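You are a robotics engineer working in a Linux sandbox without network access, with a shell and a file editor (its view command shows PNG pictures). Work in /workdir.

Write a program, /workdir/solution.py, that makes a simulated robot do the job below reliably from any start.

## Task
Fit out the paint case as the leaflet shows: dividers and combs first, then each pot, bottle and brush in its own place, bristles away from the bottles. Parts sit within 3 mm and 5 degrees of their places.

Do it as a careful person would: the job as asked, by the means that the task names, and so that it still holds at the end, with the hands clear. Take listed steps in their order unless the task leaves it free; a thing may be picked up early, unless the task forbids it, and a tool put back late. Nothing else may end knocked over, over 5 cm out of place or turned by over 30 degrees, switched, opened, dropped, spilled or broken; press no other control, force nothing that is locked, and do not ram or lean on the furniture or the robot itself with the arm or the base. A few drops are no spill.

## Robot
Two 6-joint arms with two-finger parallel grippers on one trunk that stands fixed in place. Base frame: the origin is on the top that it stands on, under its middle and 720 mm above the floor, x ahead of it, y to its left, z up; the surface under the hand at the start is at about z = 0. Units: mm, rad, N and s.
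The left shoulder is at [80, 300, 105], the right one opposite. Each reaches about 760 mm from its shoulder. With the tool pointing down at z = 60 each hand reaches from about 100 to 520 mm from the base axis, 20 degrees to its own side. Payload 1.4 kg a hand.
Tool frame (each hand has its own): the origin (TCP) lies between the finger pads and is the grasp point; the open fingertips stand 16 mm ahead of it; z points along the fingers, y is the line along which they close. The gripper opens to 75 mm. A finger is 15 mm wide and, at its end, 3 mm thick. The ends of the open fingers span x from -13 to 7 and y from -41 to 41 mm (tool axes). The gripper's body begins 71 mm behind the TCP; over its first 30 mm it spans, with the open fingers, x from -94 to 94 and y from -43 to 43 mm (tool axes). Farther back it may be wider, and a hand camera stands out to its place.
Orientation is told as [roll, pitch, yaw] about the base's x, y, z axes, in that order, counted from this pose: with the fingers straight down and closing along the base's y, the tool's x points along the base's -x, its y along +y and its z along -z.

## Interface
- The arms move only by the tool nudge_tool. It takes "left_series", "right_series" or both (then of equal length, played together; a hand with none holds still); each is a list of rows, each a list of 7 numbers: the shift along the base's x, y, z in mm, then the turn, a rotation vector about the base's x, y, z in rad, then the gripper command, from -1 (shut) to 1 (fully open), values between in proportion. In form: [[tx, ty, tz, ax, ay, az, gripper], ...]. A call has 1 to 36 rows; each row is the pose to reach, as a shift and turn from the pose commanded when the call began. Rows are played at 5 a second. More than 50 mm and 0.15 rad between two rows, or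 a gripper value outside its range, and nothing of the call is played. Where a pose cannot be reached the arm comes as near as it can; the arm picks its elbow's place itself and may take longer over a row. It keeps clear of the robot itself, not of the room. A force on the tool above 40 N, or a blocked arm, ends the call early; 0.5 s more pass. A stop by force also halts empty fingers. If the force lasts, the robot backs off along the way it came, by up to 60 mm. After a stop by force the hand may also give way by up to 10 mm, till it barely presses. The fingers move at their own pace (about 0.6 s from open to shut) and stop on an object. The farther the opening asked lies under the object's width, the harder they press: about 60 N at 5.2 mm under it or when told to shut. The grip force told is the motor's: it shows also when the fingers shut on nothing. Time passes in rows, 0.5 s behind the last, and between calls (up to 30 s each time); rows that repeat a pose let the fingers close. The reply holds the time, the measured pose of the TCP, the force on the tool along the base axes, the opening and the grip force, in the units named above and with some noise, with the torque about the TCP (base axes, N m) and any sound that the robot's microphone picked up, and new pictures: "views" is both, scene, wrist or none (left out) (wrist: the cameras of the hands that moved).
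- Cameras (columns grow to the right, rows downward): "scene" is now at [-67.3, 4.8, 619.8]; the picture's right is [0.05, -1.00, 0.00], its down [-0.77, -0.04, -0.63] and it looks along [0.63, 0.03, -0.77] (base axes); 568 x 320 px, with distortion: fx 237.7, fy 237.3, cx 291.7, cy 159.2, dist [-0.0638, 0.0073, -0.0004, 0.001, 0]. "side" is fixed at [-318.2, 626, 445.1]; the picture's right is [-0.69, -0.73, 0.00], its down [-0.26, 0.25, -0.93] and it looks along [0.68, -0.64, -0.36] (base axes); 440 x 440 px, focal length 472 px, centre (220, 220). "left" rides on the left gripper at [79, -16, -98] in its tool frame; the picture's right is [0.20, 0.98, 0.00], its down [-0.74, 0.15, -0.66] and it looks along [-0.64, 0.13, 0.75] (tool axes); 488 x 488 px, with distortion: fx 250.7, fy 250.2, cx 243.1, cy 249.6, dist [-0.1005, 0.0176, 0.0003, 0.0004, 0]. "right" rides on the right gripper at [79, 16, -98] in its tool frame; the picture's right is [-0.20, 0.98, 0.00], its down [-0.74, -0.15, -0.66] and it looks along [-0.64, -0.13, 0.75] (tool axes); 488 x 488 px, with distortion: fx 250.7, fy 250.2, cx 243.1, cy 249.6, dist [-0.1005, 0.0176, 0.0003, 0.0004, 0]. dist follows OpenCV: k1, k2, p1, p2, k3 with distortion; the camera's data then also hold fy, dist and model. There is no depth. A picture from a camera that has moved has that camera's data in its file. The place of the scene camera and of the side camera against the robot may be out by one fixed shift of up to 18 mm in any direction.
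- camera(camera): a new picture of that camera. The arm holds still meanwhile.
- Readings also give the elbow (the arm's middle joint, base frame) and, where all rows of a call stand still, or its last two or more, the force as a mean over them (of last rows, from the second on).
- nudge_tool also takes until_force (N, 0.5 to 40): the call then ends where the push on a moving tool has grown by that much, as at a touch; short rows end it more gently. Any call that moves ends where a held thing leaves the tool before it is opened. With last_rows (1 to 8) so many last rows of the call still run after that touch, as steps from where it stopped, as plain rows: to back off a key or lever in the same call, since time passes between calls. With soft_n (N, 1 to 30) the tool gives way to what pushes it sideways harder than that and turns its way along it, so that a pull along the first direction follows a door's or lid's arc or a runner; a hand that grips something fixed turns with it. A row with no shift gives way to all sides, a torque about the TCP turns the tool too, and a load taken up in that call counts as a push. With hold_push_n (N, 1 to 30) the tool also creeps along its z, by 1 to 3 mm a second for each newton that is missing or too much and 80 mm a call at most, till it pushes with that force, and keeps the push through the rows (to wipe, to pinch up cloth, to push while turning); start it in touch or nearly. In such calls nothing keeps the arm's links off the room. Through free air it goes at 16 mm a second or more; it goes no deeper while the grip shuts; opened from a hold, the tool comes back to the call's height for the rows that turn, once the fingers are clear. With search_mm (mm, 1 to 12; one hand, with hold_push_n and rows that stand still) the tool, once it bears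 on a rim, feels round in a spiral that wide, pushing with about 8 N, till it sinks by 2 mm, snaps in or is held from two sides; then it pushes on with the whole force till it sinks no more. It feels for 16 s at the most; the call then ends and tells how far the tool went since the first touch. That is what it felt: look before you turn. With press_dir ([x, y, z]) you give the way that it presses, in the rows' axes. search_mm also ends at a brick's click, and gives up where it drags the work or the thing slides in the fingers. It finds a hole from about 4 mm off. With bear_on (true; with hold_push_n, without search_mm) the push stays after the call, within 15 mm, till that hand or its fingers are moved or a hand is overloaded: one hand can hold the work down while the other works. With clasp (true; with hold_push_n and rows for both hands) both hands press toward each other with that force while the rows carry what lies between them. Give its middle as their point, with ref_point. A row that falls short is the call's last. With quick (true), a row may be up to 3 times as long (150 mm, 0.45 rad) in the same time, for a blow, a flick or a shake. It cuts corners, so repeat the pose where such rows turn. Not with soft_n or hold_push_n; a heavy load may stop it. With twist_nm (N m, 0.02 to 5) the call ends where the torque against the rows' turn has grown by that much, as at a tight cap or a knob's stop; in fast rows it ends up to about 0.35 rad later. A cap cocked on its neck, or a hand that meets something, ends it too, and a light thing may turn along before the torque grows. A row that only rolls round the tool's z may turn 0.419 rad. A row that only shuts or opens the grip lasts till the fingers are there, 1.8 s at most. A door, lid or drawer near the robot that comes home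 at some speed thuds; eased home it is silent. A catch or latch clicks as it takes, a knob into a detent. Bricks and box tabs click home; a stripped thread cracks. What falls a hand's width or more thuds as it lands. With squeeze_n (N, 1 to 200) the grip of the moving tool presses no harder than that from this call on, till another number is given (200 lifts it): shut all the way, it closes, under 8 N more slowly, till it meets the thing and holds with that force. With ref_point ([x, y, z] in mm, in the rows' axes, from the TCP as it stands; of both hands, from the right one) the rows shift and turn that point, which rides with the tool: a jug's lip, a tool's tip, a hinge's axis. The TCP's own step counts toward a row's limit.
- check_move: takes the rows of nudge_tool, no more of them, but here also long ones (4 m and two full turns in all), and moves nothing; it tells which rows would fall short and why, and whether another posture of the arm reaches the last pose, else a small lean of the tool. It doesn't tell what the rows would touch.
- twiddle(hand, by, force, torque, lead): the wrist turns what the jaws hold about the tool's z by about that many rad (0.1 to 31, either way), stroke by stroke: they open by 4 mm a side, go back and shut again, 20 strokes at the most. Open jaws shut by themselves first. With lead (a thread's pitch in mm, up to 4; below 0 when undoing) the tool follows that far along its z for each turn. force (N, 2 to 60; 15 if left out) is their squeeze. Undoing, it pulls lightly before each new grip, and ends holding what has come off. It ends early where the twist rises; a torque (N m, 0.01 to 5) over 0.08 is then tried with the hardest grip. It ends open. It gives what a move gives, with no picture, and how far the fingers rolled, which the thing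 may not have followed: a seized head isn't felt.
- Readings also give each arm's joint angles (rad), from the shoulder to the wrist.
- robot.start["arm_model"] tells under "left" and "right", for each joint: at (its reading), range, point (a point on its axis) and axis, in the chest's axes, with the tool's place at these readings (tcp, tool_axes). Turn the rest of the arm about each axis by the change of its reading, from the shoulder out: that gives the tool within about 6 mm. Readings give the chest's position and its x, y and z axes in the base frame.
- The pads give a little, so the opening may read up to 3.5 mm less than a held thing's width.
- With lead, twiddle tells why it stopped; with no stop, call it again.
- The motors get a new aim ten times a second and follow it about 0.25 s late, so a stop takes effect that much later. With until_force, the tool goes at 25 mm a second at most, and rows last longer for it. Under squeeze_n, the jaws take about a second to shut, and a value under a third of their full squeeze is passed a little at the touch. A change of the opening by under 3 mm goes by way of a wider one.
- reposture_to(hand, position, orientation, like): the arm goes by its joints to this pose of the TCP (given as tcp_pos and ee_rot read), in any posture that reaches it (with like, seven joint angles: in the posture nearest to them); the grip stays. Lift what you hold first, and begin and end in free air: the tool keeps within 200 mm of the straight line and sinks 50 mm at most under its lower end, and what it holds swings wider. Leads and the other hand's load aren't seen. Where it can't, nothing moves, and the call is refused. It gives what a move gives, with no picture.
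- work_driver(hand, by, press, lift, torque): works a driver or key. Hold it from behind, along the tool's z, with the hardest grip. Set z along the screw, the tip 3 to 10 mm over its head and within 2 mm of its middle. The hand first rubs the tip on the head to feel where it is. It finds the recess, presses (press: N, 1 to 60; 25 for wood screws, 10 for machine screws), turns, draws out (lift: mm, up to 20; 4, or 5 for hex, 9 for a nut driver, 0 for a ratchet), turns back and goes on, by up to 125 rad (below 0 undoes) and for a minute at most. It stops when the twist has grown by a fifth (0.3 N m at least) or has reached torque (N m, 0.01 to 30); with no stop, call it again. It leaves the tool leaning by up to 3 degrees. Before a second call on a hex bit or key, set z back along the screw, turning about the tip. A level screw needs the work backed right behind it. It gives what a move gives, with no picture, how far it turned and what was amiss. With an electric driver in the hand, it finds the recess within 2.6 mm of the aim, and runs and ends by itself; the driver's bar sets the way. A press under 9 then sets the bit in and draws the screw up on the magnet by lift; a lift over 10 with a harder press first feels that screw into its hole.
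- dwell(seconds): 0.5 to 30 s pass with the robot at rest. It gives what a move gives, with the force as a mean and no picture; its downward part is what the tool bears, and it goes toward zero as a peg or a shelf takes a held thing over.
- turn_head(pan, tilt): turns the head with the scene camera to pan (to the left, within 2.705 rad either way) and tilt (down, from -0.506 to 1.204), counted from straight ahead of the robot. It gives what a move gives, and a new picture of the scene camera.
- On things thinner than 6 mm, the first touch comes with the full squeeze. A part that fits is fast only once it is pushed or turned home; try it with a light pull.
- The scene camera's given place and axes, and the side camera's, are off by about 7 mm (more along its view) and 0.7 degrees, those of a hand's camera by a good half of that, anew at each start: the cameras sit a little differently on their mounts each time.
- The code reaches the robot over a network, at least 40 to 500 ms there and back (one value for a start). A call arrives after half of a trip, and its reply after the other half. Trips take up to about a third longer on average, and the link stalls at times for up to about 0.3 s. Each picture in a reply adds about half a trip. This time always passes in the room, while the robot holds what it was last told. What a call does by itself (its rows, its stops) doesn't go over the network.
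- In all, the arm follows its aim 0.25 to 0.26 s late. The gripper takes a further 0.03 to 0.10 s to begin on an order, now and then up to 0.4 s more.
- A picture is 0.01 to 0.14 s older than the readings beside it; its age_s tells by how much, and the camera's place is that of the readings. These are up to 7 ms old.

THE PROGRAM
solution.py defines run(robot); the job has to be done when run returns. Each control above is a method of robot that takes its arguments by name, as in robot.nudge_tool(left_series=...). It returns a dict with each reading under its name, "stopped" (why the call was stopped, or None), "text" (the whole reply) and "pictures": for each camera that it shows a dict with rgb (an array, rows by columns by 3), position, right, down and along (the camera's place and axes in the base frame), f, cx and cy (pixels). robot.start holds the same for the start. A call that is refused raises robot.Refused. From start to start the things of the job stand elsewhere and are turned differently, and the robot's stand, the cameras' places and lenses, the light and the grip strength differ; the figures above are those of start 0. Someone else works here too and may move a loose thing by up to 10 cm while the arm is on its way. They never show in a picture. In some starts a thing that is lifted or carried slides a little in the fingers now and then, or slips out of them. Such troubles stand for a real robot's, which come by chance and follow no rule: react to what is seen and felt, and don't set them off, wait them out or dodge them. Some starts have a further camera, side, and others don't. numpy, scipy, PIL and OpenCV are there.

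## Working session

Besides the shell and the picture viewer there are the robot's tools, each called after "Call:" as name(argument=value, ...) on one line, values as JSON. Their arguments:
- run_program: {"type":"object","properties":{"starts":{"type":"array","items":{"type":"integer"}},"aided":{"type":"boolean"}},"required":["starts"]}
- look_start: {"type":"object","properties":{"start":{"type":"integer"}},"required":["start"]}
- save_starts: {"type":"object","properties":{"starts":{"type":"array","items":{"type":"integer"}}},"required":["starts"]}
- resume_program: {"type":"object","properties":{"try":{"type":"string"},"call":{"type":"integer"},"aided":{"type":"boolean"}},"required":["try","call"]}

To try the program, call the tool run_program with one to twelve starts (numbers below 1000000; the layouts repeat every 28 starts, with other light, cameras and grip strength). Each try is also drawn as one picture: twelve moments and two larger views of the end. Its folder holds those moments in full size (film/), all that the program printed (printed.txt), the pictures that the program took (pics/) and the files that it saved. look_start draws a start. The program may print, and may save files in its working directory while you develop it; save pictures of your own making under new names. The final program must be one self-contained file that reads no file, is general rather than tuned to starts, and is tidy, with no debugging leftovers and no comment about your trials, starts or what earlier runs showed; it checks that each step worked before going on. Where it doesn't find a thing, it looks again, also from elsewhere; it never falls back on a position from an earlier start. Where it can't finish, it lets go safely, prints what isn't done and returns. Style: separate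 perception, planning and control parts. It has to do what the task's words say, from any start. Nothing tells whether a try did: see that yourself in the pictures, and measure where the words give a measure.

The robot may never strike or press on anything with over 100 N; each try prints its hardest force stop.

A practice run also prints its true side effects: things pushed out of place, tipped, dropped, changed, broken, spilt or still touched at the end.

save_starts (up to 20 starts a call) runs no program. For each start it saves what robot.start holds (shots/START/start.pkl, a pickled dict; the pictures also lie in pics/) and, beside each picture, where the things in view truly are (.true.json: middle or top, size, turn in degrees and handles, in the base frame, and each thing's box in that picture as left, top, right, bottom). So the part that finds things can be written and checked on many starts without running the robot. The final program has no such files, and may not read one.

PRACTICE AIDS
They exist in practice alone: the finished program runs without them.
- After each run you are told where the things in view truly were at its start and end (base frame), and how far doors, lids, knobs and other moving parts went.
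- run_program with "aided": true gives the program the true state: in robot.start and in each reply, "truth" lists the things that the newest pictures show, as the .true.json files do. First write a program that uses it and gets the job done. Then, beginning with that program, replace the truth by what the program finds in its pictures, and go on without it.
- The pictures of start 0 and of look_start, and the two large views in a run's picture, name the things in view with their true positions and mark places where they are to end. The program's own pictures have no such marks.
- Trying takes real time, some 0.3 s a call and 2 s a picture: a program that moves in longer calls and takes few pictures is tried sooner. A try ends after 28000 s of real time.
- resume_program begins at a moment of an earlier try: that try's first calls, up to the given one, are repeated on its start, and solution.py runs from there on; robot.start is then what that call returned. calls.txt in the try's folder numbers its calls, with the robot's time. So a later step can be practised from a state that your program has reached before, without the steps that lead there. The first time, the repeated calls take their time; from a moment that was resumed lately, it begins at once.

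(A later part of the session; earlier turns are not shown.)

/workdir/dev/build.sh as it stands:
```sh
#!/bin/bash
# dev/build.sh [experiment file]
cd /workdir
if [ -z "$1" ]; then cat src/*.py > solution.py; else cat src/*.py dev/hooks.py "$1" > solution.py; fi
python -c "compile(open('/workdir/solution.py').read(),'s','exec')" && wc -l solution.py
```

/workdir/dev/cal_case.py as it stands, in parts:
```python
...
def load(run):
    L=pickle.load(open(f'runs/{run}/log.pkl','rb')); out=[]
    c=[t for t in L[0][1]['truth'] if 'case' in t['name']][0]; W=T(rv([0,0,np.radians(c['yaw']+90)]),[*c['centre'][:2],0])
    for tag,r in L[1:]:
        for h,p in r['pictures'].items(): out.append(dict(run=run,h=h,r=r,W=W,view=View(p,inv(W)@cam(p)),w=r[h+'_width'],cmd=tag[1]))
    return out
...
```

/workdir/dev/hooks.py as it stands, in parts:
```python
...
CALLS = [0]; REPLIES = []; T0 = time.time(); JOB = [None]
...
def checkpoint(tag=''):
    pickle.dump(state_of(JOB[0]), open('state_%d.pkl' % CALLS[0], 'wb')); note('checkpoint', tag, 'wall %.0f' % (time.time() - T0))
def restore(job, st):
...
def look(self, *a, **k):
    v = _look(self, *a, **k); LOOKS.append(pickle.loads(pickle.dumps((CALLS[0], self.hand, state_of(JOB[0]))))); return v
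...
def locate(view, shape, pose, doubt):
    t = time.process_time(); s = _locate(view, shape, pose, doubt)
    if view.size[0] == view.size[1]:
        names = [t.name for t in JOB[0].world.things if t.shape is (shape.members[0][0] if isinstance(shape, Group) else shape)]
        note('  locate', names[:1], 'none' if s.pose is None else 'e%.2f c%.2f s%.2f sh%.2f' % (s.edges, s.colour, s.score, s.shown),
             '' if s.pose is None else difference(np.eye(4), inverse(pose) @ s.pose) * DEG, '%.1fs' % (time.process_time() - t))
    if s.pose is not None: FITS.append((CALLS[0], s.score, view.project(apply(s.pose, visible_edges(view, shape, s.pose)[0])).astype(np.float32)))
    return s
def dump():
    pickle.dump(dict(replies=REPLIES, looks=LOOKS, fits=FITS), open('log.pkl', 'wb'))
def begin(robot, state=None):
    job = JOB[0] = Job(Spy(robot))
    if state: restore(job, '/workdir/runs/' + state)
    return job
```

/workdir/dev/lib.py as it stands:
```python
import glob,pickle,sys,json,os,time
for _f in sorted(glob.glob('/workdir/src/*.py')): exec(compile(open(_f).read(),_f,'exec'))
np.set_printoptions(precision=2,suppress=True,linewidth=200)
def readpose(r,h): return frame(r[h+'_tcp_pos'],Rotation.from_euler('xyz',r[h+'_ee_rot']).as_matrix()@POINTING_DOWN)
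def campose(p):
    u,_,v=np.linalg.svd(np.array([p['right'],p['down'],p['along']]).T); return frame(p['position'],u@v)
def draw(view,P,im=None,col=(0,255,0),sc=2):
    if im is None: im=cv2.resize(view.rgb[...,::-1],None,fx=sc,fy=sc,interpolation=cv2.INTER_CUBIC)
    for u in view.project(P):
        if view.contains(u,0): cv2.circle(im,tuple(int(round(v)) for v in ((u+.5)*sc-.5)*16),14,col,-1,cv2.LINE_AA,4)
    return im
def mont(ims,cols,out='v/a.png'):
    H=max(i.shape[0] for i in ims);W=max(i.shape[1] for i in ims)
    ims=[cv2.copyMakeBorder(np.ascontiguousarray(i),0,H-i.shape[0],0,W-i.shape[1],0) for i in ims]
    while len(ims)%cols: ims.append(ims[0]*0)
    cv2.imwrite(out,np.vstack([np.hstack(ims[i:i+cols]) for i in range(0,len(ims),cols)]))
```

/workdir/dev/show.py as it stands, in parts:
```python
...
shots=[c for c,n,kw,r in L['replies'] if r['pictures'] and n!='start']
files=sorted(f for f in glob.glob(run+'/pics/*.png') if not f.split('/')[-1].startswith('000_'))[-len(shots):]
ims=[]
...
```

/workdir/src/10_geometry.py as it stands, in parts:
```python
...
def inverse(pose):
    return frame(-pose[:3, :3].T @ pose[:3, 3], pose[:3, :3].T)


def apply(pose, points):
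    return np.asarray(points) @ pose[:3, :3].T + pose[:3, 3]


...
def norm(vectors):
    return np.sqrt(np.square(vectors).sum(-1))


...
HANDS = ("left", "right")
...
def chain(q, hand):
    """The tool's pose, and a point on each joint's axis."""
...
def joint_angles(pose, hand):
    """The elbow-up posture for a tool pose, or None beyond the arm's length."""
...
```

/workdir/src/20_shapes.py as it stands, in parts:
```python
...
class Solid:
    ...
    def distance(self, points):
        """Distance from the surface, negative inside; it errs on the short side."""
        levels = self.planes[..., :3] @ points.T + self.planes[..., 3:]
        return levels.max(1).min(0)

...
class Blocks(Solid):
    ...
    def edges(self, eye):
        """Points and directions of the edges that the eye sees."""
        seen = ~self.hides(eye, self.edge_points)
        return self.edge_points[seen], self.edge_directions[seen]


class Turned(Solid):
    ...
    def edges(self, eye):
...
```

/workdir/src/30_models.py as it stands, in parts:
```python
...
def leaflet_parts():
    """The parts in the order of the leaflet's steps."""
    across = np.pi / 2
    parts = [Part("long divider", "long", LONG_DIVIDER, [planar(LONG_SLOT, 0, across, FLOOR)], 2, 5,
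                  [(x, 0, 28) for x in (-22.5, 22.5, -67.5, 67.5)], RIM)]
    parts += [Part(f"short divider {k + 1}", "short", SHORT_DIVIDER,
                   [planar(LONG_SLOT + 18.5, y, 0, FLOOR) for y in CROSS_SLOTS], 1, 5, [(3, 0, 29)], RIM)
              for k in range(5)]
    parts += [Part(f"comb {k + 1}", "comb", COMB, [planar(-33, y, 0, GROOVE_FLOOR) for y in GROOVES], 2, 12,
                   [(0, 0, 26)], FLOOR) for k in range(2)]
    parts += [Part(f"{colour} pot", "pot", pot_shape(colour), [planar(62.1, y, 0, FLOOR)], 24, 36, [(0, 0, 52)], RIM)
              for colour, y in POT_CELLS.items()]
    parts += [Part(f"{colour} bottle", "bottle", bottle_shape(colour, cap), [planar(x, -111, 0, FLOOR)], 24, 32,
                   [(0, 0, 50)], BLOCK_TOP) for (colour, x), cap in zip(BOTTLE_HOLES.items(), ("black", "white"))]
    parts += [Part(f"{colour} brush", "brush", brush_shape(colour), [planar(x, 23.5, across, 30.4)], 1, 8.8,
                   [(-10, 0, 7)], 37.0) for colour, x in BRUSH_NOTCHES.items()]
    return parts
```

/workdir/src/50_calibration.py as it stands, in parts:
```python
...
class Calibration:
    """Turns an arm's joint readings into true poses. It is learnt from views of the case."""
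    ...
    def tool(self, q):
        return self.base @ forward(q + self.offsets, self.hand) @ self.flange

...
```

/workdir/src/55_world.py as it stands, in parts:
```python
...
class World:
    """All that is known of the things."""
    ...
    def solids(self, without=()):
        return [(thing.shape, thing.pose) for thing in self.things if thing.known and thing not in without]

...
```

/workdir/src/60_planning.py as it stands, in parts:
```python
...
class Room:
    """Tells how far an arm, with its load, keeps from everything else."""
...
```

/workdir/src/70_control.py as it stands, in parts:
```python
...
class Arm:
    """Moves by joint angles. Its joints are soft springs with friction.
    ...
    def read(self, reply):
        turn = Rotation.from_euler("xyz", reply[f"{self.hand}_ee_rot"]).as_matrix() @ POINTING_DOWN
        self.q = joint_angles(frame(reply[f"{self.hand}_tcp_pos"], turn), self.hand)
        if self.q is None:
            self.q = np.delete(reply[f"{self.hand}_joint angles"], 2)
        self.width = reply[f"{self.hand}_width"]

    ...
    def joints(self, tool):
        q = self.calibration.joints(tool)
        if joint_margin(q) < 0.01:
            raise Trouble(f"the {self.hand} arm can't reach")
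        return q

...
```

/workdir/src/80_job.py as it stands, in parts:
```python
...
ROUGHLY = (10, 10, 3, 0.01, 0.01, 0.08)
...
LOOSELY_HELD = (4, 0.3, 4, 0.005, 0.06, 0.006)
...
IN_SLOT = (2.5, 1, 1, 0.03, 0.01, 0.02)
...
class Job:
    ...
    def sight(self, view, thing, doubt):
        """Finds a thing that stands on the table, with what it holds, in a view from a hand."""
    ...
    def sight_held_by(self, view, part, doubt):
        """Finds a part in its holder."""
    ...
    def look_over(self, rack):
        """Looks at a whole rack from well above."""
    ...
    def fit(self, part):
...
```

View /workdir/v/a.png

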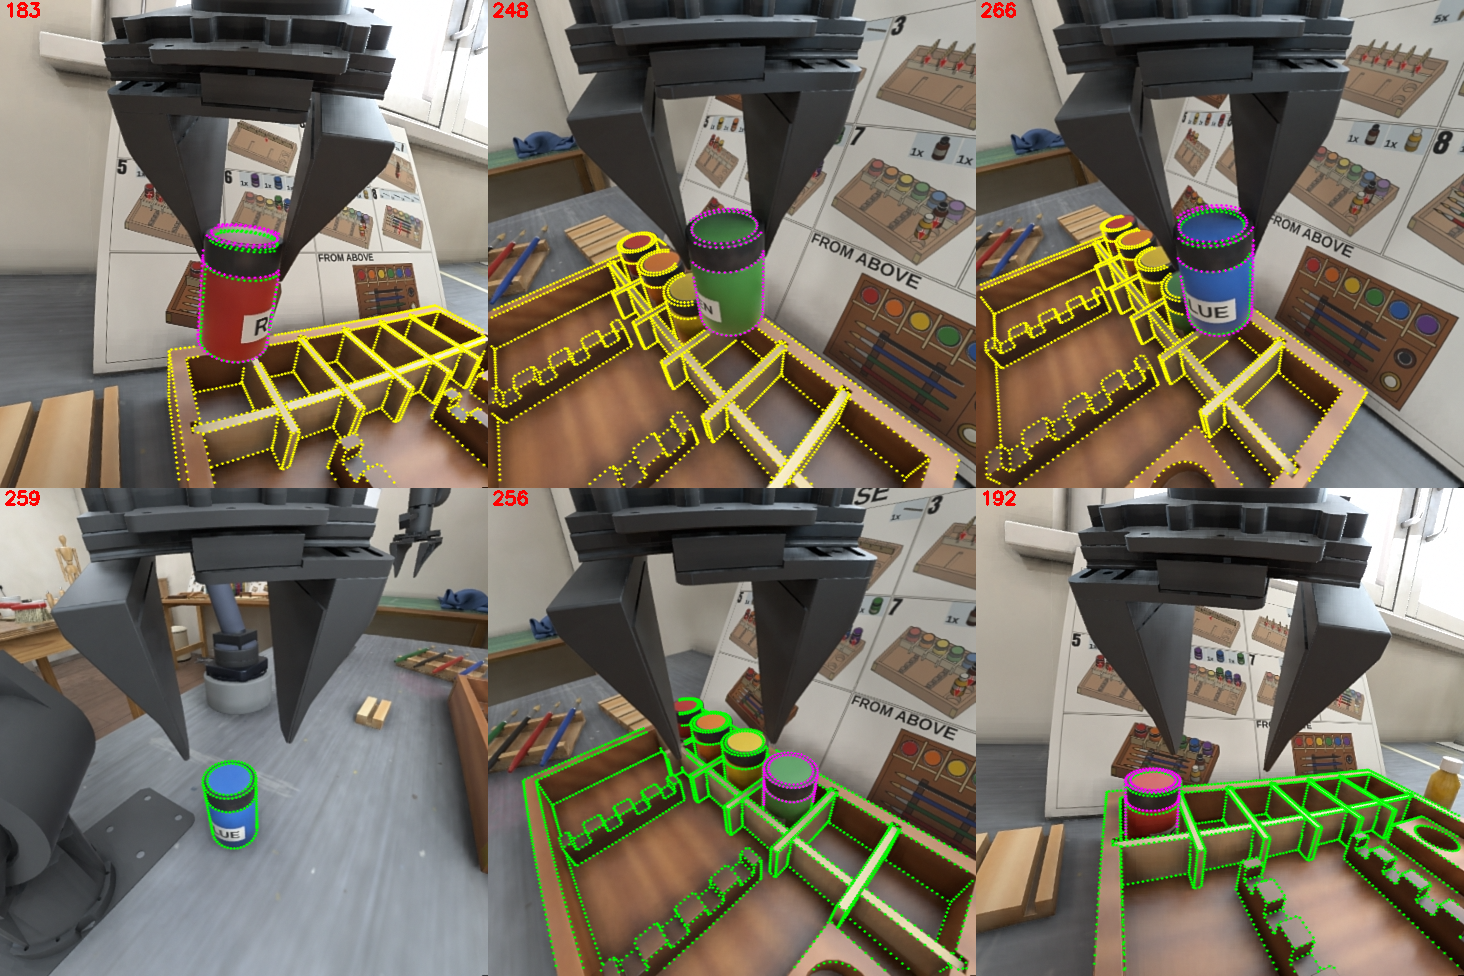

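View /workdir/runs/019_start0/film.png

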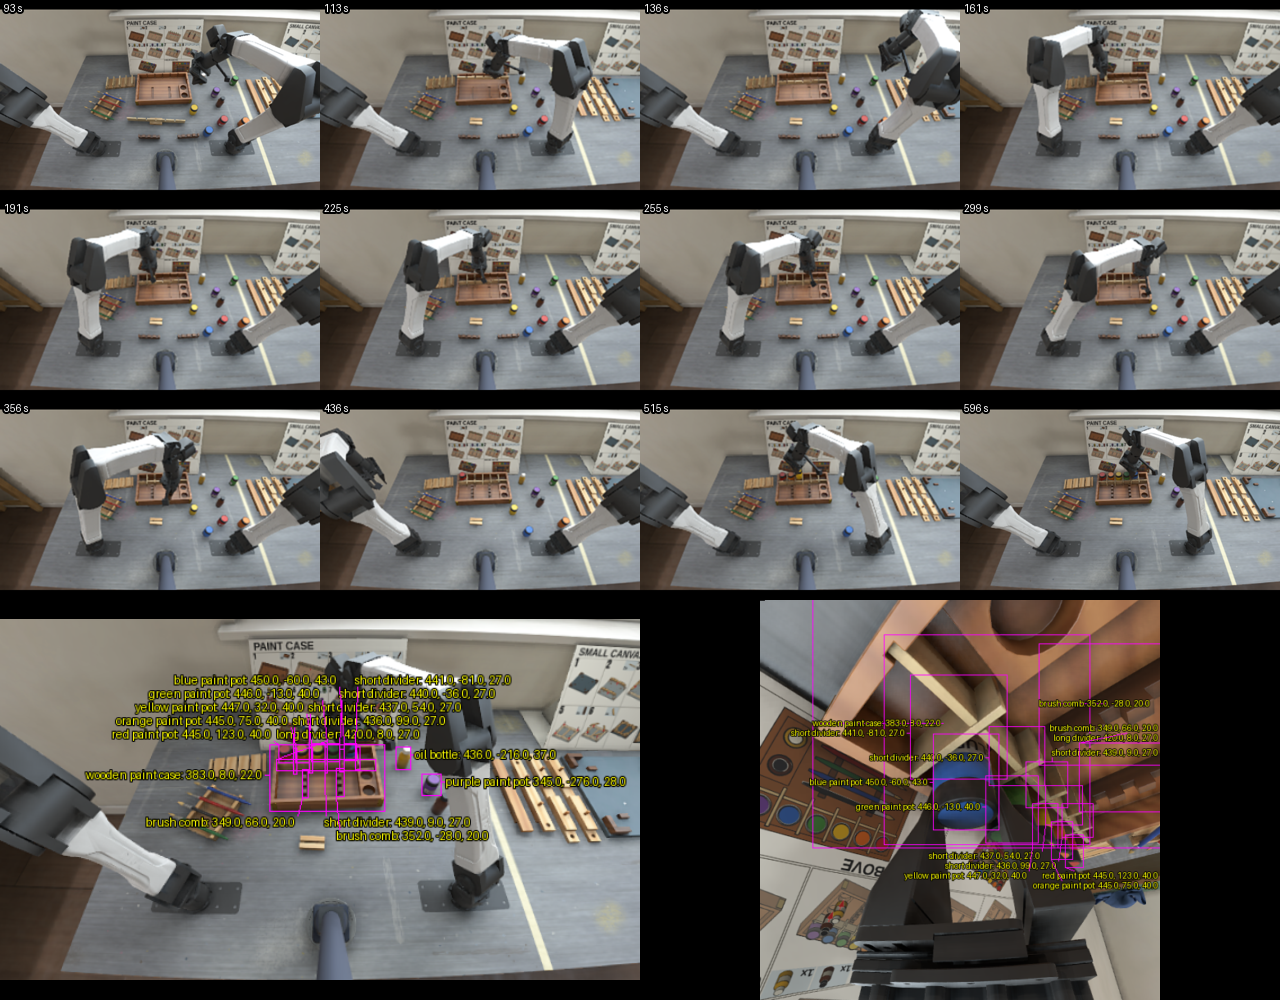

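```bash
cd /workdir && python dev/show.py 019 3.2 3 183:160:210:160 248:160:195:160 266:160:190:160 177:160:230:160 241:160:230:160 259:160:230:160 && cat > dev/evalin.py <<'E'
exec(open('dev/lib.py').read())
import re
run=glob.glob('runs/'+sys.argv[1]+'*')[0]; L=pickle.load(open(run+'/log.pkl','rb')); R={c:r for c,n,k,r in L['replies']}
print([ (t if 0 else list(t.keys())) for t in R[max(R)]['truth']][:2]); print(R[max(R)]['truth'][0])
E
python dev/evalin.py 019
```

```text
[['name', 'centre', 'size', 'yaw', 'tilt', 'foot_top_z'], ['name', 'centre', 'size', 'yaw', 'tilt', 'foot_top_z']]
{'name': 'wooden paint case', 'centre': [383.0, 8.0, 22.0], 'size': [290.0, 190.0, 44.0], 'yaw': -88.0, 'tilt': 0, 'foot_top_z': [0.0, 44.0]}
```

View /workdir/v/a.png

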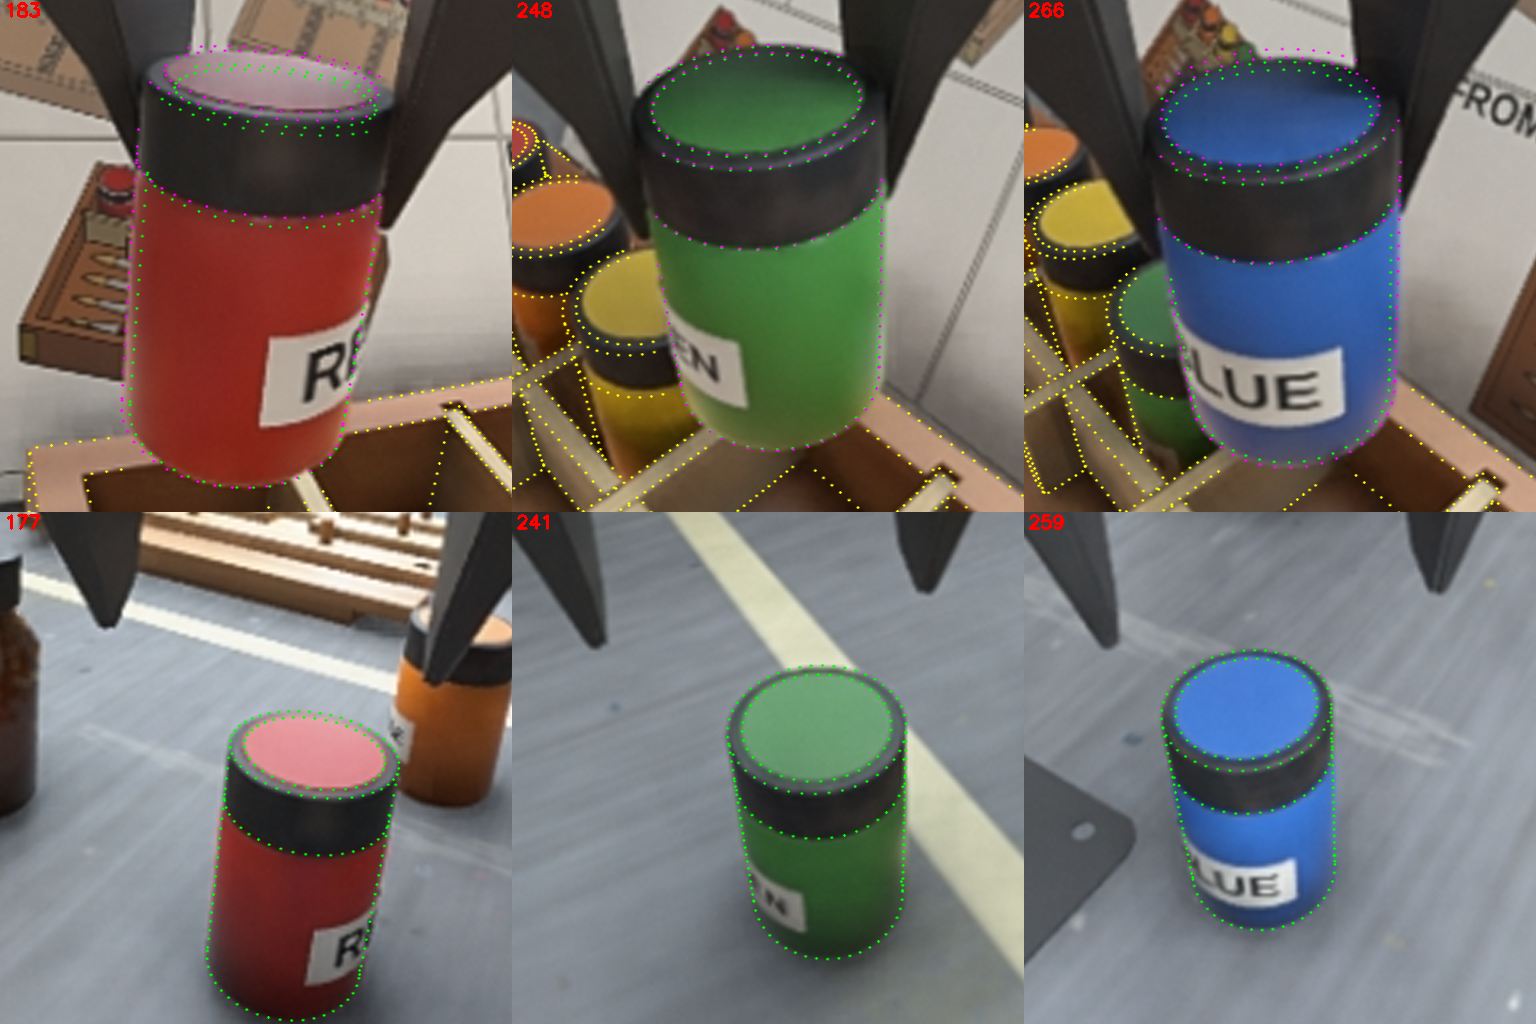

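```bash
cd /workdir && cat > dev/evalin.py <<'E'
# python dev/evalin.py run : true middle of each held part in the calibrated tool frame, call by call
exec(open('dev/lib.py').read())
run=glob.glob('runs/'+sys.argv[1]+'*')[0]; L=pickle.load(open(run+'/log.pkl','rb')); R={c:r for c,n,k,r in L['replies']}
states=sorted((pickle.load(open(f,'rb')) for f in glob.glob(run+'/state_*.pkl')),key=lambda s:s['call'])
W=World(); by={p.name:p for p in W.parts}
for st in states:
    for n,(h,v) in st['things'].items():
        if h in HANDS:
            cal=Calibration(h); vars(cal).update(st['arms'][h][1]); p=by[n]
            print(n,h,'seat est',apply(v['seat'],p.shape.middle))
            for c in range(st['call']-7,st['call']+7):
                if c not in R: continue
                r=R[c]; T=cal.tool(joint_angles(readpose(r,h),h))
                ts=[t for t in r['truth'] if n.split()[0] in t['name']]
                if ts:
                    t=min(ts,key=lambda t:norm(np.array(t['centre'])-T[:3,3])); print('  ',c,'in tool',apply(inverse(T),t['centre']),t['centre'],t['tilt'],'cam' if r['pictures'] else '',r[h+'_width'])
E
python dev/evalin.py 019
```

```text
red pot left seat est [15.21  0.26 14.73]
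   176 in tool [21.16 -5.59 87.13] [178.0, -274.0, 28.0] 0  50.1Traceback (most recent call last):
  File "/workdir/dev/evalin.py", line 13, in <module>
    r=R[c]; T=cal.tool(joint_angles(readpose(r,h),h))
                                    ~~~~~~~~^^^^^
  File "<string>", line 4, in readpose
KeyError: 'left_tcp_pos'
```

```bash
cd /workdir && sed -i "s/r=R\[c\]; T=cal.tool(joint_angles(readpose(r,h),h))/r=R[c]; q=R[c if h+'_tcp_pos' in r else c-1]; T=cal.tool(joint_angles(readpose(q,h),h))/; s/r\[h+'_width'\]/q[h+'_width']/; s/for t in r\['truth'\]/for t in r.get('truth',[])/" dev/evalin.py; python dev/evalin.py 019
```

```text
red pot left seat est [15.21  0.26 14.73]
   176 in tool [21.16 -5.59 87.13] [178.0, -274.0, 28.0] 0  50.1
   177 in tool [21.16 -5.59 87.13] [178.0, -274.0, 28.0] 0 cam 50.1
   178 in tool [26.8   2.66 24.14] [178.0, -274.0, 28.0] 0  50.1
   179 in tool [22.74  3.11 20.23] [178.0, -274.0, 28.0] 0  50.1
   180 in tool [22.67  3.72 20.12] [179.0, -274.0, 28.0] 1  34.5
   181 in tool [21.61  2.43 19.63] [178.0, -273.0, 49.0] 1  34.5
   182 in tool [16.95 -0.65 12.15] [434.0, 126.0, 107.0] 1  34.5
   183 in tool [16.95 -0.65 12.15] [434.0, 126.0, 107.0] 1 cam 34.5
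   184 in tool [16.94 -0.05 12.15] [438.0, 126.0, 68.0] 2  34.5
   185 in tool [16.73 -0.19 12.11] [440.0, 124.0, 73.0] 1  34.5
   186 in tool [16.97 -0.05 12.36] [441.0, 124.0, 73.0] 1  34.5
   187 in tool [16.94  1.19 12.91] [443.0, 124.0, 63.0] 1  34.5
   188 in tool [16.37  0.39 12.78] [445.0, 123.0, 40.0] 1  34.5
   189 in tool [16.57  1.76 12.78] [445.0, 123.0, 40.0] 0  45.6
orange pot right seat est [17.01 -0.07 17.05]
   206 in tool [ 6.98 -0.49 83.68] [150.0, -62.0, 28.0] 0  45.5
   207 in tool [18.8   0.7  79.93] [150.0, -62.0, 28.0] 0  50.0
   208 in tool [18.8   0.7  79.93] [150.0, -62.0, 28.0] 0 cam 50.0
   209 in tool [20.5   2.42 18.34] [150.0, -62.0, 28.0] 0  50.0
   210 in tool [21.02 -0.14 18.09] [152.0, -63.0, 28.0] 0  34.2
   211 in tool [21.21  0.11 17.8 ] [151.0, -66.0, 51.0] 1  34.2
   212 in tool [20.35  1.97 17.14] [439.0, 71.0, 103.0] 1  34.2
   213 in tool [20.35  1.97 17.14] [439.0, 71.0, 103.0] 1 cam 34.2
   214 in tool [20.54 -0.16 16.5 ] [443.0, 73.0, 72.0] 1  34.2
   215 in tool [20.8   0.9  17.06] [443.0, 74.0, 69.0] 1  34.2
   216 in tool [20.42  0.69 16.86] [444.0, 75.0, 74.0] 1  34.2
   217 in tool [20.97  0.07 17.38] [444.0, 75.0, 65.0] 1  34.2
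   218 in tool [20.71 -0.3  16.97] [445.0, 75.0, 41.0] 1  34.2
   219 in tool [21.87  0.35 16.4 ] [445.0, 75.0, 40.0] 0  46.2
yellow pot right seat est [12.19 -0.09 21.06]
   223 in tool [19.25  1.09 82.97] [239.0, -142.0, 28.0] 0  50.7
   224 in tool [19.25  1.09 82.97] [239.0, -142.0, 28.0] 0 cam 50.7
   225 in tool [16.23  3.18 22.21] [239.0, -142.0, 28.0] 0  50.7
   226 in tool [14.2   3.02 22.07] [239.0, -142.0, 28.0] 0  50.7
   227 in tool [14.81  0.76 21.75] [240.0, -144.0, 28.0] 0  34.5
   228 in tool [14.93  1.67 21.6 ] [238.0, -145.0, 53.0] 0  34.5
   229 in tool [14.37  2.33 21.32] [441.0, 32.0, 110.0] 1  34.5
   230 in tool [14.37  2.33 21.32] [441.0, 32.0, 110.0] 1 cam 34.5
   231 in tool [15.21  0.67 21.59] [444.0, 29.0, 70.0] 2  34.5
   232 in tool [15.17  1.13 21.89] [445.0, 30.0, 75.0] 1  34.5
   233 in tool [14.74  1.13 21.81] [445.0, 31.0, 62.0] 1  34.5
   234 in tool [14.88  1.04 21.69] [446.0, 32.0, 40.0] 1  34.5
   235 in tool [15.24  0.93 20.96] [447.0, 32.0, 40.0] 0  45.8
   236 in tool [18.42  1.76 81.02] [447.0, 32.0, 40.0] 0  45.8
green pot right seat est [ 7.27 -0.09 22.15]
   241 in tool [15.78 -6.16 80.63] [427.0, -404.0, 28.0] 0 cam 49.7
   242 in tool [14.07  4.04 19.87] [427.0, -404.0, 28.0] 0  49.7
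   243 in tool [11.    3.87 18.44] [427.0, -404.0, 28.0] 0  49.7
   244 in tool [10.51  1.93 18.61] [427.0, -406.0, 28.0] 0  34.4
   245 in tool [11.01  1.42 19.54] [425.0, -406.0, 49.0] 1  34.4
   246 in tool [ 9.87  2.42 18.76] [460.0, -54.0, 159.0] 7  34.4
   247 in tool [11.92  0.37 20.35] [446.0, -17.0, 108.0] 1  34.4
   248 in tool [11.92  0.37 20.35] [446.0, -17.0, 108.0] 1 cam 34.4
   249 in tool [10.86  1.16 20.49] [444.0, -15.0, 74.0] 0  34.4
   250 in tool [11.06  0.56 20.55] [445.0, -15.0, 76.0] 0  34.4
   251 in tool [10.75  0.67 20.46] [445.0, -14.0, 63.0] 0  34.4
   252 in tool [10.87  0.57 20.33] [446.0, -14.0, 40.0] 0  34.4
   253 in tool [10.7  -0.31 19.98] [446.0, -14.0, 40.0] 0  45.7
   254 in tool [10.66  0.99 78.41] [446.0, -14.0, 40.0] 0  45.7
blue pot right seat est [ 9.12  0.04 18.08]
   259 in tool [ 3.76  6.5  88.01] [126.0, -194.0, 28.0] 0 cam 49.6
   260 in tool [10.97  3.11 22.  ] [126.0, -194.0, 28.0] 0  49.6
   261 in tool [10.17  1.04 20.89] [126.0, -194.0, 28.0] 0  49.6
   262 in tool [ 9.87  0.96 21.  ] [126.0, -194.0, 28.0] 0  34.6
   263 in tool [10.62  0.94 20.78] [126.0, -195.0, 52.0] 0  34.6
   264 in tool [ 9.93  3.06 18.6 ] [434.0, -58.0, 112.0] 0  34.6
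   265 in tool [10.1   2.72 17.95] [442.0, -59.0, 108.0] 0  34.6
   266 in tool [ 9.66  1.83 18.08] [443.0, -59.0, 108.0] 0 cam 34.6
   267 in tool [10.55  1.13 18.65] [448.0, -60.0, 70.0] 2  34.6
   268 in tool [10.97  0.61 18.52] [449.0, -61.0, 73.0] 1  34.6
   269 in tool [11.24  1.09 18.57] [449.0, -59.0, 73.0] 1  34.6
   270 in tool [11.05  0.92 19.16] [450.0, -59.0, 61.0] 1  34.6
   271 in tool [11.18  0.49 18.27] [450.0, -60.0, 43.0] 1  34.6
```

```bash
cd /workdir && cat > dev/off.py <<'E'
# offline replay helpers
exec(open('dev/lib.py').read())
OFFLINE=True; exec(open('dev/hooks.py').read()); locate=_locate; Arm.look=_look
def note(*a): pass
class Dummy:
    Refused=Exception
    def __init__(s,start): s.start=start
class Run:
    def __init__(s,name):
        s.dir=glob.glob('/workdir/runs/'+name+'*')[0] if not os.path.isdir('/workdir/runs/'+name) else '/workdir/runs/'+name
        s.L=pickle.load(open(s.dir+'/log.pkl','rb')); s.R={c:r for c,n,k,r in s.L['replies']}; s.K={c:(n,k) for c,n,k,r in s.L['replies']}
        s.shots=[c for c,n,kw,r in s.L['replies'] if r['pictures'] and n!='start']
        s.files=sorted(f for f in glob.glob(s.dir+'/pics/*.png') if not f.split('/')[-1].startswith('000_'))[-len(s.shots):]
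        s.looks={c:(h,st) for c,h,st in s.L['looks']}
        s.job=Job(Dummy(pickle.load(open('/workdir/shots/0/start.pkl','rb')))); JOB[0]=s.job
    def picture(s,c):
        p=dict(next(iter(s.R[c]['pictures'].values()))); p['rgb']=np.ascontiguousarray(cv2.imread(s.files[s.shots.index(c)])[...,::-1]); return p
    def at(s,c):
        h,st=s.looks[c]; restore(s.job,pickle.loads(pickle.dumps(st))); arm=s.job.arms[HANDS.index(h)]; arm.picture=lambda: s.picture(c)
        return s.job,arm,arm.look()
    def q(s,c,h):
        while h+'_tcp_pos' not in s.R[c]: c-=1
        return joint_angles(readpose(s.R[c],h),h)
E
cat > dev/t5.py <<'E'
exec(open('dev/off.py').read())
cases=[('019',177,180,183,'red pot'),('019',208,210,213,'orange pot'),('019',224,227,230,'yellow pot'),('019',241,244,248,'green pot'),('019',259,262,266,'blue pot'),
('018',37,39,42,'long divider'),('018',61,63,66,'short divider 1'),('018',76,78,81,'short divider 2'),('018',107,110,113,'short divider 4'),('018',124,126,129,'short divider 5'),('018',140,142,146,'comb 1'),('018',159,161,165,'comb 2')]
runs={n:Run(n) for n in ('018','019')}
def tone(v,g): 
    x=v.rgb.astype(np.float32)+8; v.edges(0); v.tone=cv2.GaussianBlur((x/128)**g*128/g*0.7,(0,0),0.6)
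for rn,a,b,c,name in cases:
    r=runs[rn]; out=[]
    for g in (0.5,1,1.6,2.2):
        job,arm,v=r.at(a); part=[p for p in job.world.parts if p.name==name][0]; tone(v,g)
        job.sight(v,part.holder or part,ROUGHLY)
        if part.holder: job.sight_held_by(v,part,IN_SLOT)
        prior=inverse(arm.calibration.tool(r.q(b,arm.hand)))@part.pose
        job,arm,v=r.at(c); tone(v,g); s=locate(v,part.shape,part.pose,LOOSELY_HELD); seat=inverse(arm.pose)@s.pose
        d=apply(seat,part.shape.middle)-apply(prior,part.shape.middle); out.append('%5.1f %5.1f p%5.1f |'%(d[0],d[2],np.degrees(np.arctan2(seat[0,2],-seat[2,2])-np.arctan2(prior[0,2],-prior[2,2]))))
    print('%-16s'%name,*out)
E
export OMP_NUM_THREADS=1 OPENBLAS_NUM_THREADS=1; python dev/t5.py
```

```text
red pot            1.0  -5.5 p  1.6 |   0.9  -5.1 p  1.7 |   0.7  -4.7 p  1.7 |  -0.2  -3.2 p  1.8 |
orange pot         1.1  -3.5 p  0.3 |   0.9  -3.0 p  0.4 |   0.6  -2.4 p  0.5 |   0.8  -2.4 p  0.3 |
yellow pot         0.5  -1.3 p  0.0 |   0.5  -1.4 p  0.3 |   0.4  -1.5 p  0.6 |   0.3  -1.4 p  0.9 |
green pot          0.1  -0.6 p  0.0 |   0.1  -0.6 p  0.2 |   0.0  -0.5 p  0.4 |   0.0  -0.5 p  0.6 |
blue pot           1.9  -5.0 p  1.0 |   1.5  -4.3 p  1.0 |   1.0  -3.0 p  0.6 |   0.6  -2.1 p  0.7 |
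long divider      -1.3  -1.2 p  1.1 |  -1.3  -1.3 p  1.1 |  -1.1  -1.4 p  1.0 |  -0.0  -1.9 p  0.9 |
short divider 1   -0.3   0.5 p -0.5 |  -0.3   0.6 p -0.6 |  -0.3   0.7 p -0.7 |  -0.3   0.8 p -0.8 |
short divider 2    0.0   1.3 p  0.1 |  -0.2   1.7 p  0.3 |  -0.4   2.0 p  0.3 |  -0.8   2.8 p  0.3 |
short divider 4   -0.8   1.9 p  0.3 |  -1.2   2.1 p  0.4 |  -1.3   2.1 p  0.6 |  -1.8   2.1 p  0.7 |
short divider 5   -3.7   2.3 p -0.0 |  -3.6   2.4 p -0.0 |  -3.0   1.9 p  0.2 |  -2.9   1.9 p  0.4 |
comb 1            -0.2  -0.7 p  1.2 |  -0.2  -0.7 p  1.1 |   0.0  -1.1 p  1.1 |   0.2  -1.7 p  1.1 |
comb 2            -0.1   0.1 p  0.9 |   0.0   0.0 p  0.8 |   0.1  -0.0 p  0.7 |   0.2   0.2 p  0.5 |
```

```bash
cd /workdir && sed -i 's/24, 36, \[(0, 0, 52)\], RIM/24, 36, [(0, 0, 56)], RIM/' src/30_models.py
cat > dev/e1.py <<'E'
def run(robot):
    job = begin(robot, '018_start0/state_174.pkl')
    w = job.world; seen = set()
    for p in w.parts[6:8]: p.seat[2, 3] = 5; p.place[2, 3] = 5
    for p in w.parts[8:]: p.place = p.places[0]
    try:
        for part in w.parts[12:]:
            if part.holder in (w.rack, w.brush_rack) and part.holder not in seen: seen.add(part.holder); job.look_over(part.holder)
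            job.fit(part); checkpoint('done ' + part.name)
    except Exception: traceback.print_exc()
    dump(); print('calls', CALLS[0], 'wall %.0f' % (time.time() - T0))
E
dev/build.sh dev/e1.py
```

```text
1735 solution.py
```

Call:
resume_program(try="018_start0", call=174, aided=true)

```text
start 0: the program ran to its end; ended at 392 s after 9 calls; force stops 0; side effects: pb blue is still touched; picture: runs/020_start0/film.png
truly, at the start (base frame, mm): wooden paint case middle [383.0, 7.0, 22.0], turned -88.0 degrees; long divider middle [189.0, 43.0, 20.0], turned -93.0 degrees; short divider middle [426.0, 330.0, 20.0], turned -84.0 degrees; short divider middle [430.0, 294.0, 20.0], turned -84.0 degrees; short divider middle [434.0, 258.0, 20.0], turned -84.0 degrees; short divider middle [438.0, 222.0, 20.0], turned -84.0 degrees; short divider middle [443.0, 187.0, 20.0], turned -84.0 degrees; brush comb middle [111.0, 72.0, 15.0], turned -2.0 degrees; brush comb middle [112.0, -105.0, 15.0], turned 3.0 degrees; red paint pot middle [178.0, -274.0, 28.0], turned -89.0 degrees; orange paint pot middle [167.0, -374.0, 28.0], turned 99.0 degrees; yellow paint pot middle [239.0, -142.0, 28.0], turned 76.0 degrees; green paint pot middle [427.0, -404.0, 28.0], turned 171.0 degrees; blue paint pot middle [126.0, -194.0, 28.0], turned 4.0 degrees; purple paint pot middle [345.0, -276.0, 28.0], turned -94.0 degrees; oil bottle middle [436.0, -216.0, 37.0], turned 24.0 degrees
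truly, at the end (base frame, mm): wooden paint case middle [383.0, 7.0, 22.0], turned -88.0 degrees; long divider middle [420.0, 8.0, 27.0], turned -88.0 degrees; short divider middle [436.0, 99.0, 27.0], turned -88.0 degrees; short divider middle [437.0, 54.0, 27.0], turned -88.0 degrees; short divider middle [439.0, 9.0, 27.0], turned -88.0 degrees; short divider middle [440.0, -36.0, 27.0], turned -88.0 degrees; short divider middle [441.0, -81.0, 27.0], turned -88.0 degrees; brush comb middle [352.0, -29.0, 20.0], turned 92.0 degrees; brush comb middle [348.0, 66.0, 20.0], turned 92.0 degrees; red paint pot middle [178.0, -274.0, 28.0], turned -89.0 degrees; orange paint pot middle [167.0, -374.0, 28.0], turned 99.0 degrees; yellow paint pot middle [239.0, -142.0, 28.0], turned 76.0 degrees; green paint pot middle [427.0, -404.0, 28.0], turned 171.0 degrees; blue paint pot middle [459.0, -57.0, 106.0], turned 51.0 degrees; purple paint pot middle [345.0, -276.0, 28.0], turned -94.0 degrees; oil bottle middle [436.0, -216.0, 37.0], turned 24.0 degrees
Traceback (most recent call last):
  File "solution.py", line 1733, in run
    job.fit(part); checkpoint('done ' + part.name)
    ~~~~~~~^^^^^^
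  File "solution.py", line 1662, in fit
    self.line_up(part, place)
    ~~~~~~~~~~~~^^^^^^^^^^^^^
  File "solution.py", line 1600, in line_up
    self.move(arm, arm.joints(expected))
    ~~~~~~~~~^^^^^^^^^^^^^^^^^^^^^^^^^^^
  File "solution.py", line 1461, in move
    arm.travel(route)
    ~~~~~~~~~~^^^^^^^
  File "solution.py", line 1384, in travel
    raise Trouble(f"the {self.hand} arm fell short")
<run_path>.Trouble: the left arm fell short
calls 183 wall 26
```

```bash
cd /workdir; cat runs/020*/log.txt | cut -c1-170
```

```text
174 plan blue pot left 0.47 False [ 0.   0.  56.   0.  -0.6  0. ]
177   locate ['blue pot'] e0.94 c0.81 s2.07 sh1.00 [-5.98 -7.02  4.27 -0.62  0.2   0.08] 0.4s
178 !! nudge_tool None ["left hand out of reach, approached as far as the arm can: row 6 (row 6: the arm would meet the robot's body; short by 3.0 mm and 0.0 rad)"]
179 !! nudge_tool None ["left hand out of reach, approached as far as the arm can: row 1 (row 1: the arm would meet the robot's body; short by 9.0 mm and 0.0 rad)"]
180 !! nudge_tool None ["left hand out of reach, approached as far as the arm can: row 1 (row 1: the arm would meet the robot's body; short by 9.0 mm and 0.0 rad)"]
180 at grip [ 0.78  8.62 13.26 -0.01 -0.19 -0.24]
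181 width 34.60 [ 0.79  6.59 13.72 -0.4  -0.18  0.05]
```

```bash
cd /workdir && cat > dev/t5.py <<'E'
exec(open('dev/off.py').read())
r=Run('020')
for c in (176,178,180,182,183): print(c,r.R[c]['text'][:900] if c in (183,) else [r.R[c][k] for k in ('left_tcp_pos','left_ee_rot','left_joint angles','left_elbow','right_joint angles')])
job,arm,v=r.at(177)
room=Room(job.world,arm,50,without=job.world.parts)
for c in (176,180):
    q=r.q(c,'left'); joints=chain(q,'left')[1]; print(joints)
    links=np.vstack([np.linspace(joints[2],joints[3],5),joints[4]]); P=np.vstack([apply(arm.calibration.tool(q),room.points),links]); rad=np.r_[room.radii,[42.]*6]
    for n,(sh,back,mid,own) in zip(('trunk','wall','other','shoulders'),room.solids[-4:]):
        d=sh.distance(apply(back,P))-rad; print(c,n,d.min(),P[d.argmin()],d.argmin()-len(P))
E
export OMP_NUM_THREADS=1 OPENBLAS_NUM_THREADS=1; python dev/t5.py
```

```text
176 [[130.4, -168.1, 120.0], [0.047, -0.637, -1.63], [1.408, 0.365, 0.0, 1.494, 0.649, 1.485, -0.18], [78.0, 187.8, 352.8], [-1.201, 0.044, 0.0, 1.55, 1.396, 1.566, -0.002]]
178 [[123.9, -199.7, 78.4], [0.04, -0.63, -1.634], [1.431, 0.508, 0.0, 1.45, 0.557, 1.492, -0.164], [77.6, 153.5, 335.5], [-1.201, 0.044, 0.0, 1.55, 1.396, 1.566, -0.002]]
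180 [[123.9, -199.8, 78.6], [0.04, -0.63, -1.635], [1.431, 0.508, 0.0, 1.45, 0.557, 1.492, -0.164], [77.6, 153.5, 335.5], [-1.201, 0.044, 0.0, 1.55, 1.396, 1.566, -0.002]]
182 [[124.3, -202.2, 103.3], [0.035, -0.628, -1.621], [1.431, 0.51, 0.0, 1.347, 0.66, 1.494, -0.154], [81.5, 155.4, 333.9], [-1.201, 0.044, 0.0, 1.55, 1.396, 1.566, -0.002]]
183 time: 391.9
left_tcp_pos: [457.8, -58.5, 150.9]
left_ee_rot: [0.035, -0.623, -0.813]
left_contact_force: [1.7, 0.1, 1.0]
left_ft_torque: [0.03, 0.0, -0.03]
left_width: 34.6
left_grasp_force: 59.6
left_joint angles: [0.735, 0.681, 0.0, 0.885, 0.953, 1.56, -0.063]
left_elbow: [196.7, 175.8, 310.2]
right_tcp_pos: [158.6, -552.5, 179.0]
right_ee_rot: [0.005, -0.152, -1.199]
right_contact_force: [-0.3, 0.4, -0.9]
right_ft_torque: [0.02, 0.0, -0.02]
right_width: 15.0
right_grasp_force: 0.0
right_joint angles: [-1.201, 0.044, 0.0, 1.55, 1.396, 1.566, -0.002]
right_elbow: [71.9, -331.5, 368.4]
left joints allow a turn about the tool's z of: [1.92, -2.094]
chest position: [0.1, -0.0, 105.0]
chest axes: [[1.0, 0.0, 0.0], [0.0, 1.0, 0.0], [0.0, 0.0, 1.0]]
head pan, tilt: [0.002, 0.998]
[[  60.    300.    105.  ]
 [  63.24  280.26  105.  ]
 [  78.45  187.59  351.73]
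 [ 119.26  -61.08  339.35]
 [ 126.35 -104.32  279.71]
 [ 126.35 -104.32  279.71]]
176 trunk 73.50560912953455 [113.68 -36.89 149.66] -760
176 wall 478.4137909457137 [ 181.59 -167.71  196.  ] -446
176 other 68.57021113021135 [  82.69 -200.45  215.93] -165
176 shoulders 50.92907795315435 [  82.69 -200.45  215.93] -165
[[  60.    300.    105.  ]
 [  62.78  280.19  105.  ]
 [  80.6   152.99  335.65]
 [ 115.24  -94.18  298.73]
 [ 121.26 -137.16  238.79]
 [ 121.26 -137.16  238.79]]
180 trunk 53.81509574436935 [ 149.53 -196.13   56.82] -204
180 wall 484.3385471128709 [ 175.66 -151.74  120.29] -168
180 other 38.26774172402429 [  76.44 -232.06  174.31] -165
180 shoulders 11.5406719014548 [  76.44 -232.06  174.31] -165
```

View /workdir/runs/020_start0/film.png

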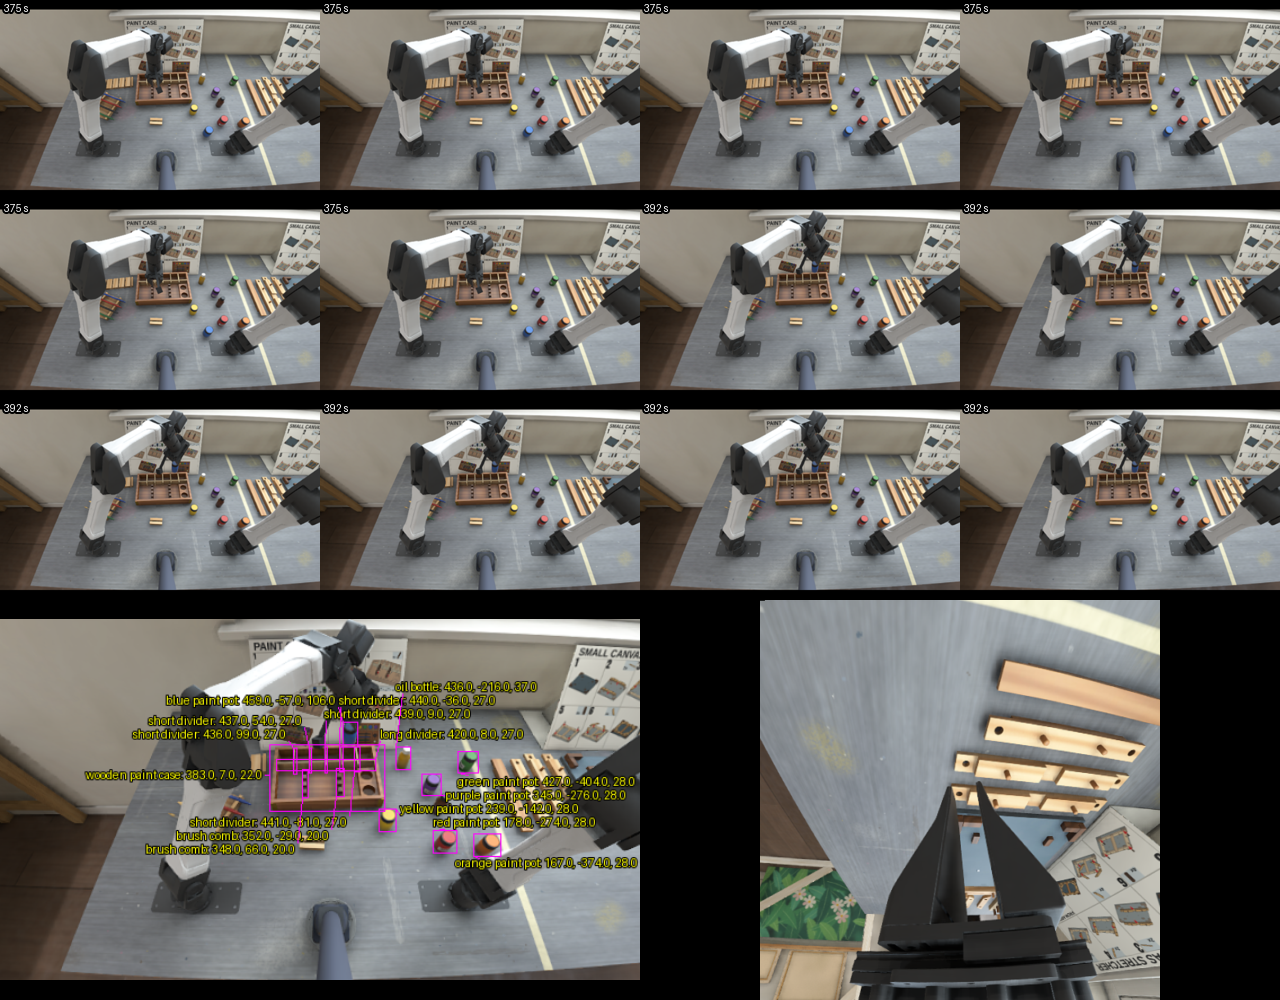

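```bash
cd /workdir && cat > dev/t5.py <<'E'
exec(open('dev/off.py').read())
r=Run('020'); print([k for k in r.R[178]]); print(r.R[178]['text'][:400]); print(r.R[178]['stopped'])
E
python dev/t5.py
```

```text
['stopped', 'text', 'time', 'left_tcp_pos', 'left_ee_rot', 'left_contact_force', 'left_ft_torque', 'left_width', 'left_grasp_force', 'left_joint angles', 'left_elbow', 'left hand out of reach, approached as far as the arm can', 'right_tcp_pos', 'right_ee_rot', 'right_contact_force', 'right_ft_torque', 'right_width', 'right_grasp_force', 'right_joint angles', 'right_elbow', "left joints allow a turn about the tool's z of", 'chest position', 'chest axes', 'head pan, tilt', 'truth', 'pictures', 'wall']
time: 383.7
left_tcp_pos: [123.9, -199.7, 78.4]
left_ee_rot: [0.04, -0.63, -1.634]
left_contact_force: [0.1, 2.2, 0.0]
left_ft_torque: [0.02, 0.0, -0.05]
left_width: 50.2
left_grasp_force: 0.0
left_joint angles: [1.431, 0.508, 0.0, 1.45, 0.557, 1.492, -0.164]
left_elbow: [77.6, 153.5, 335.5]
left hand out of reach, approached as far as the arm can: row 6 (row 6: the arm would meet the robot's body
None
```

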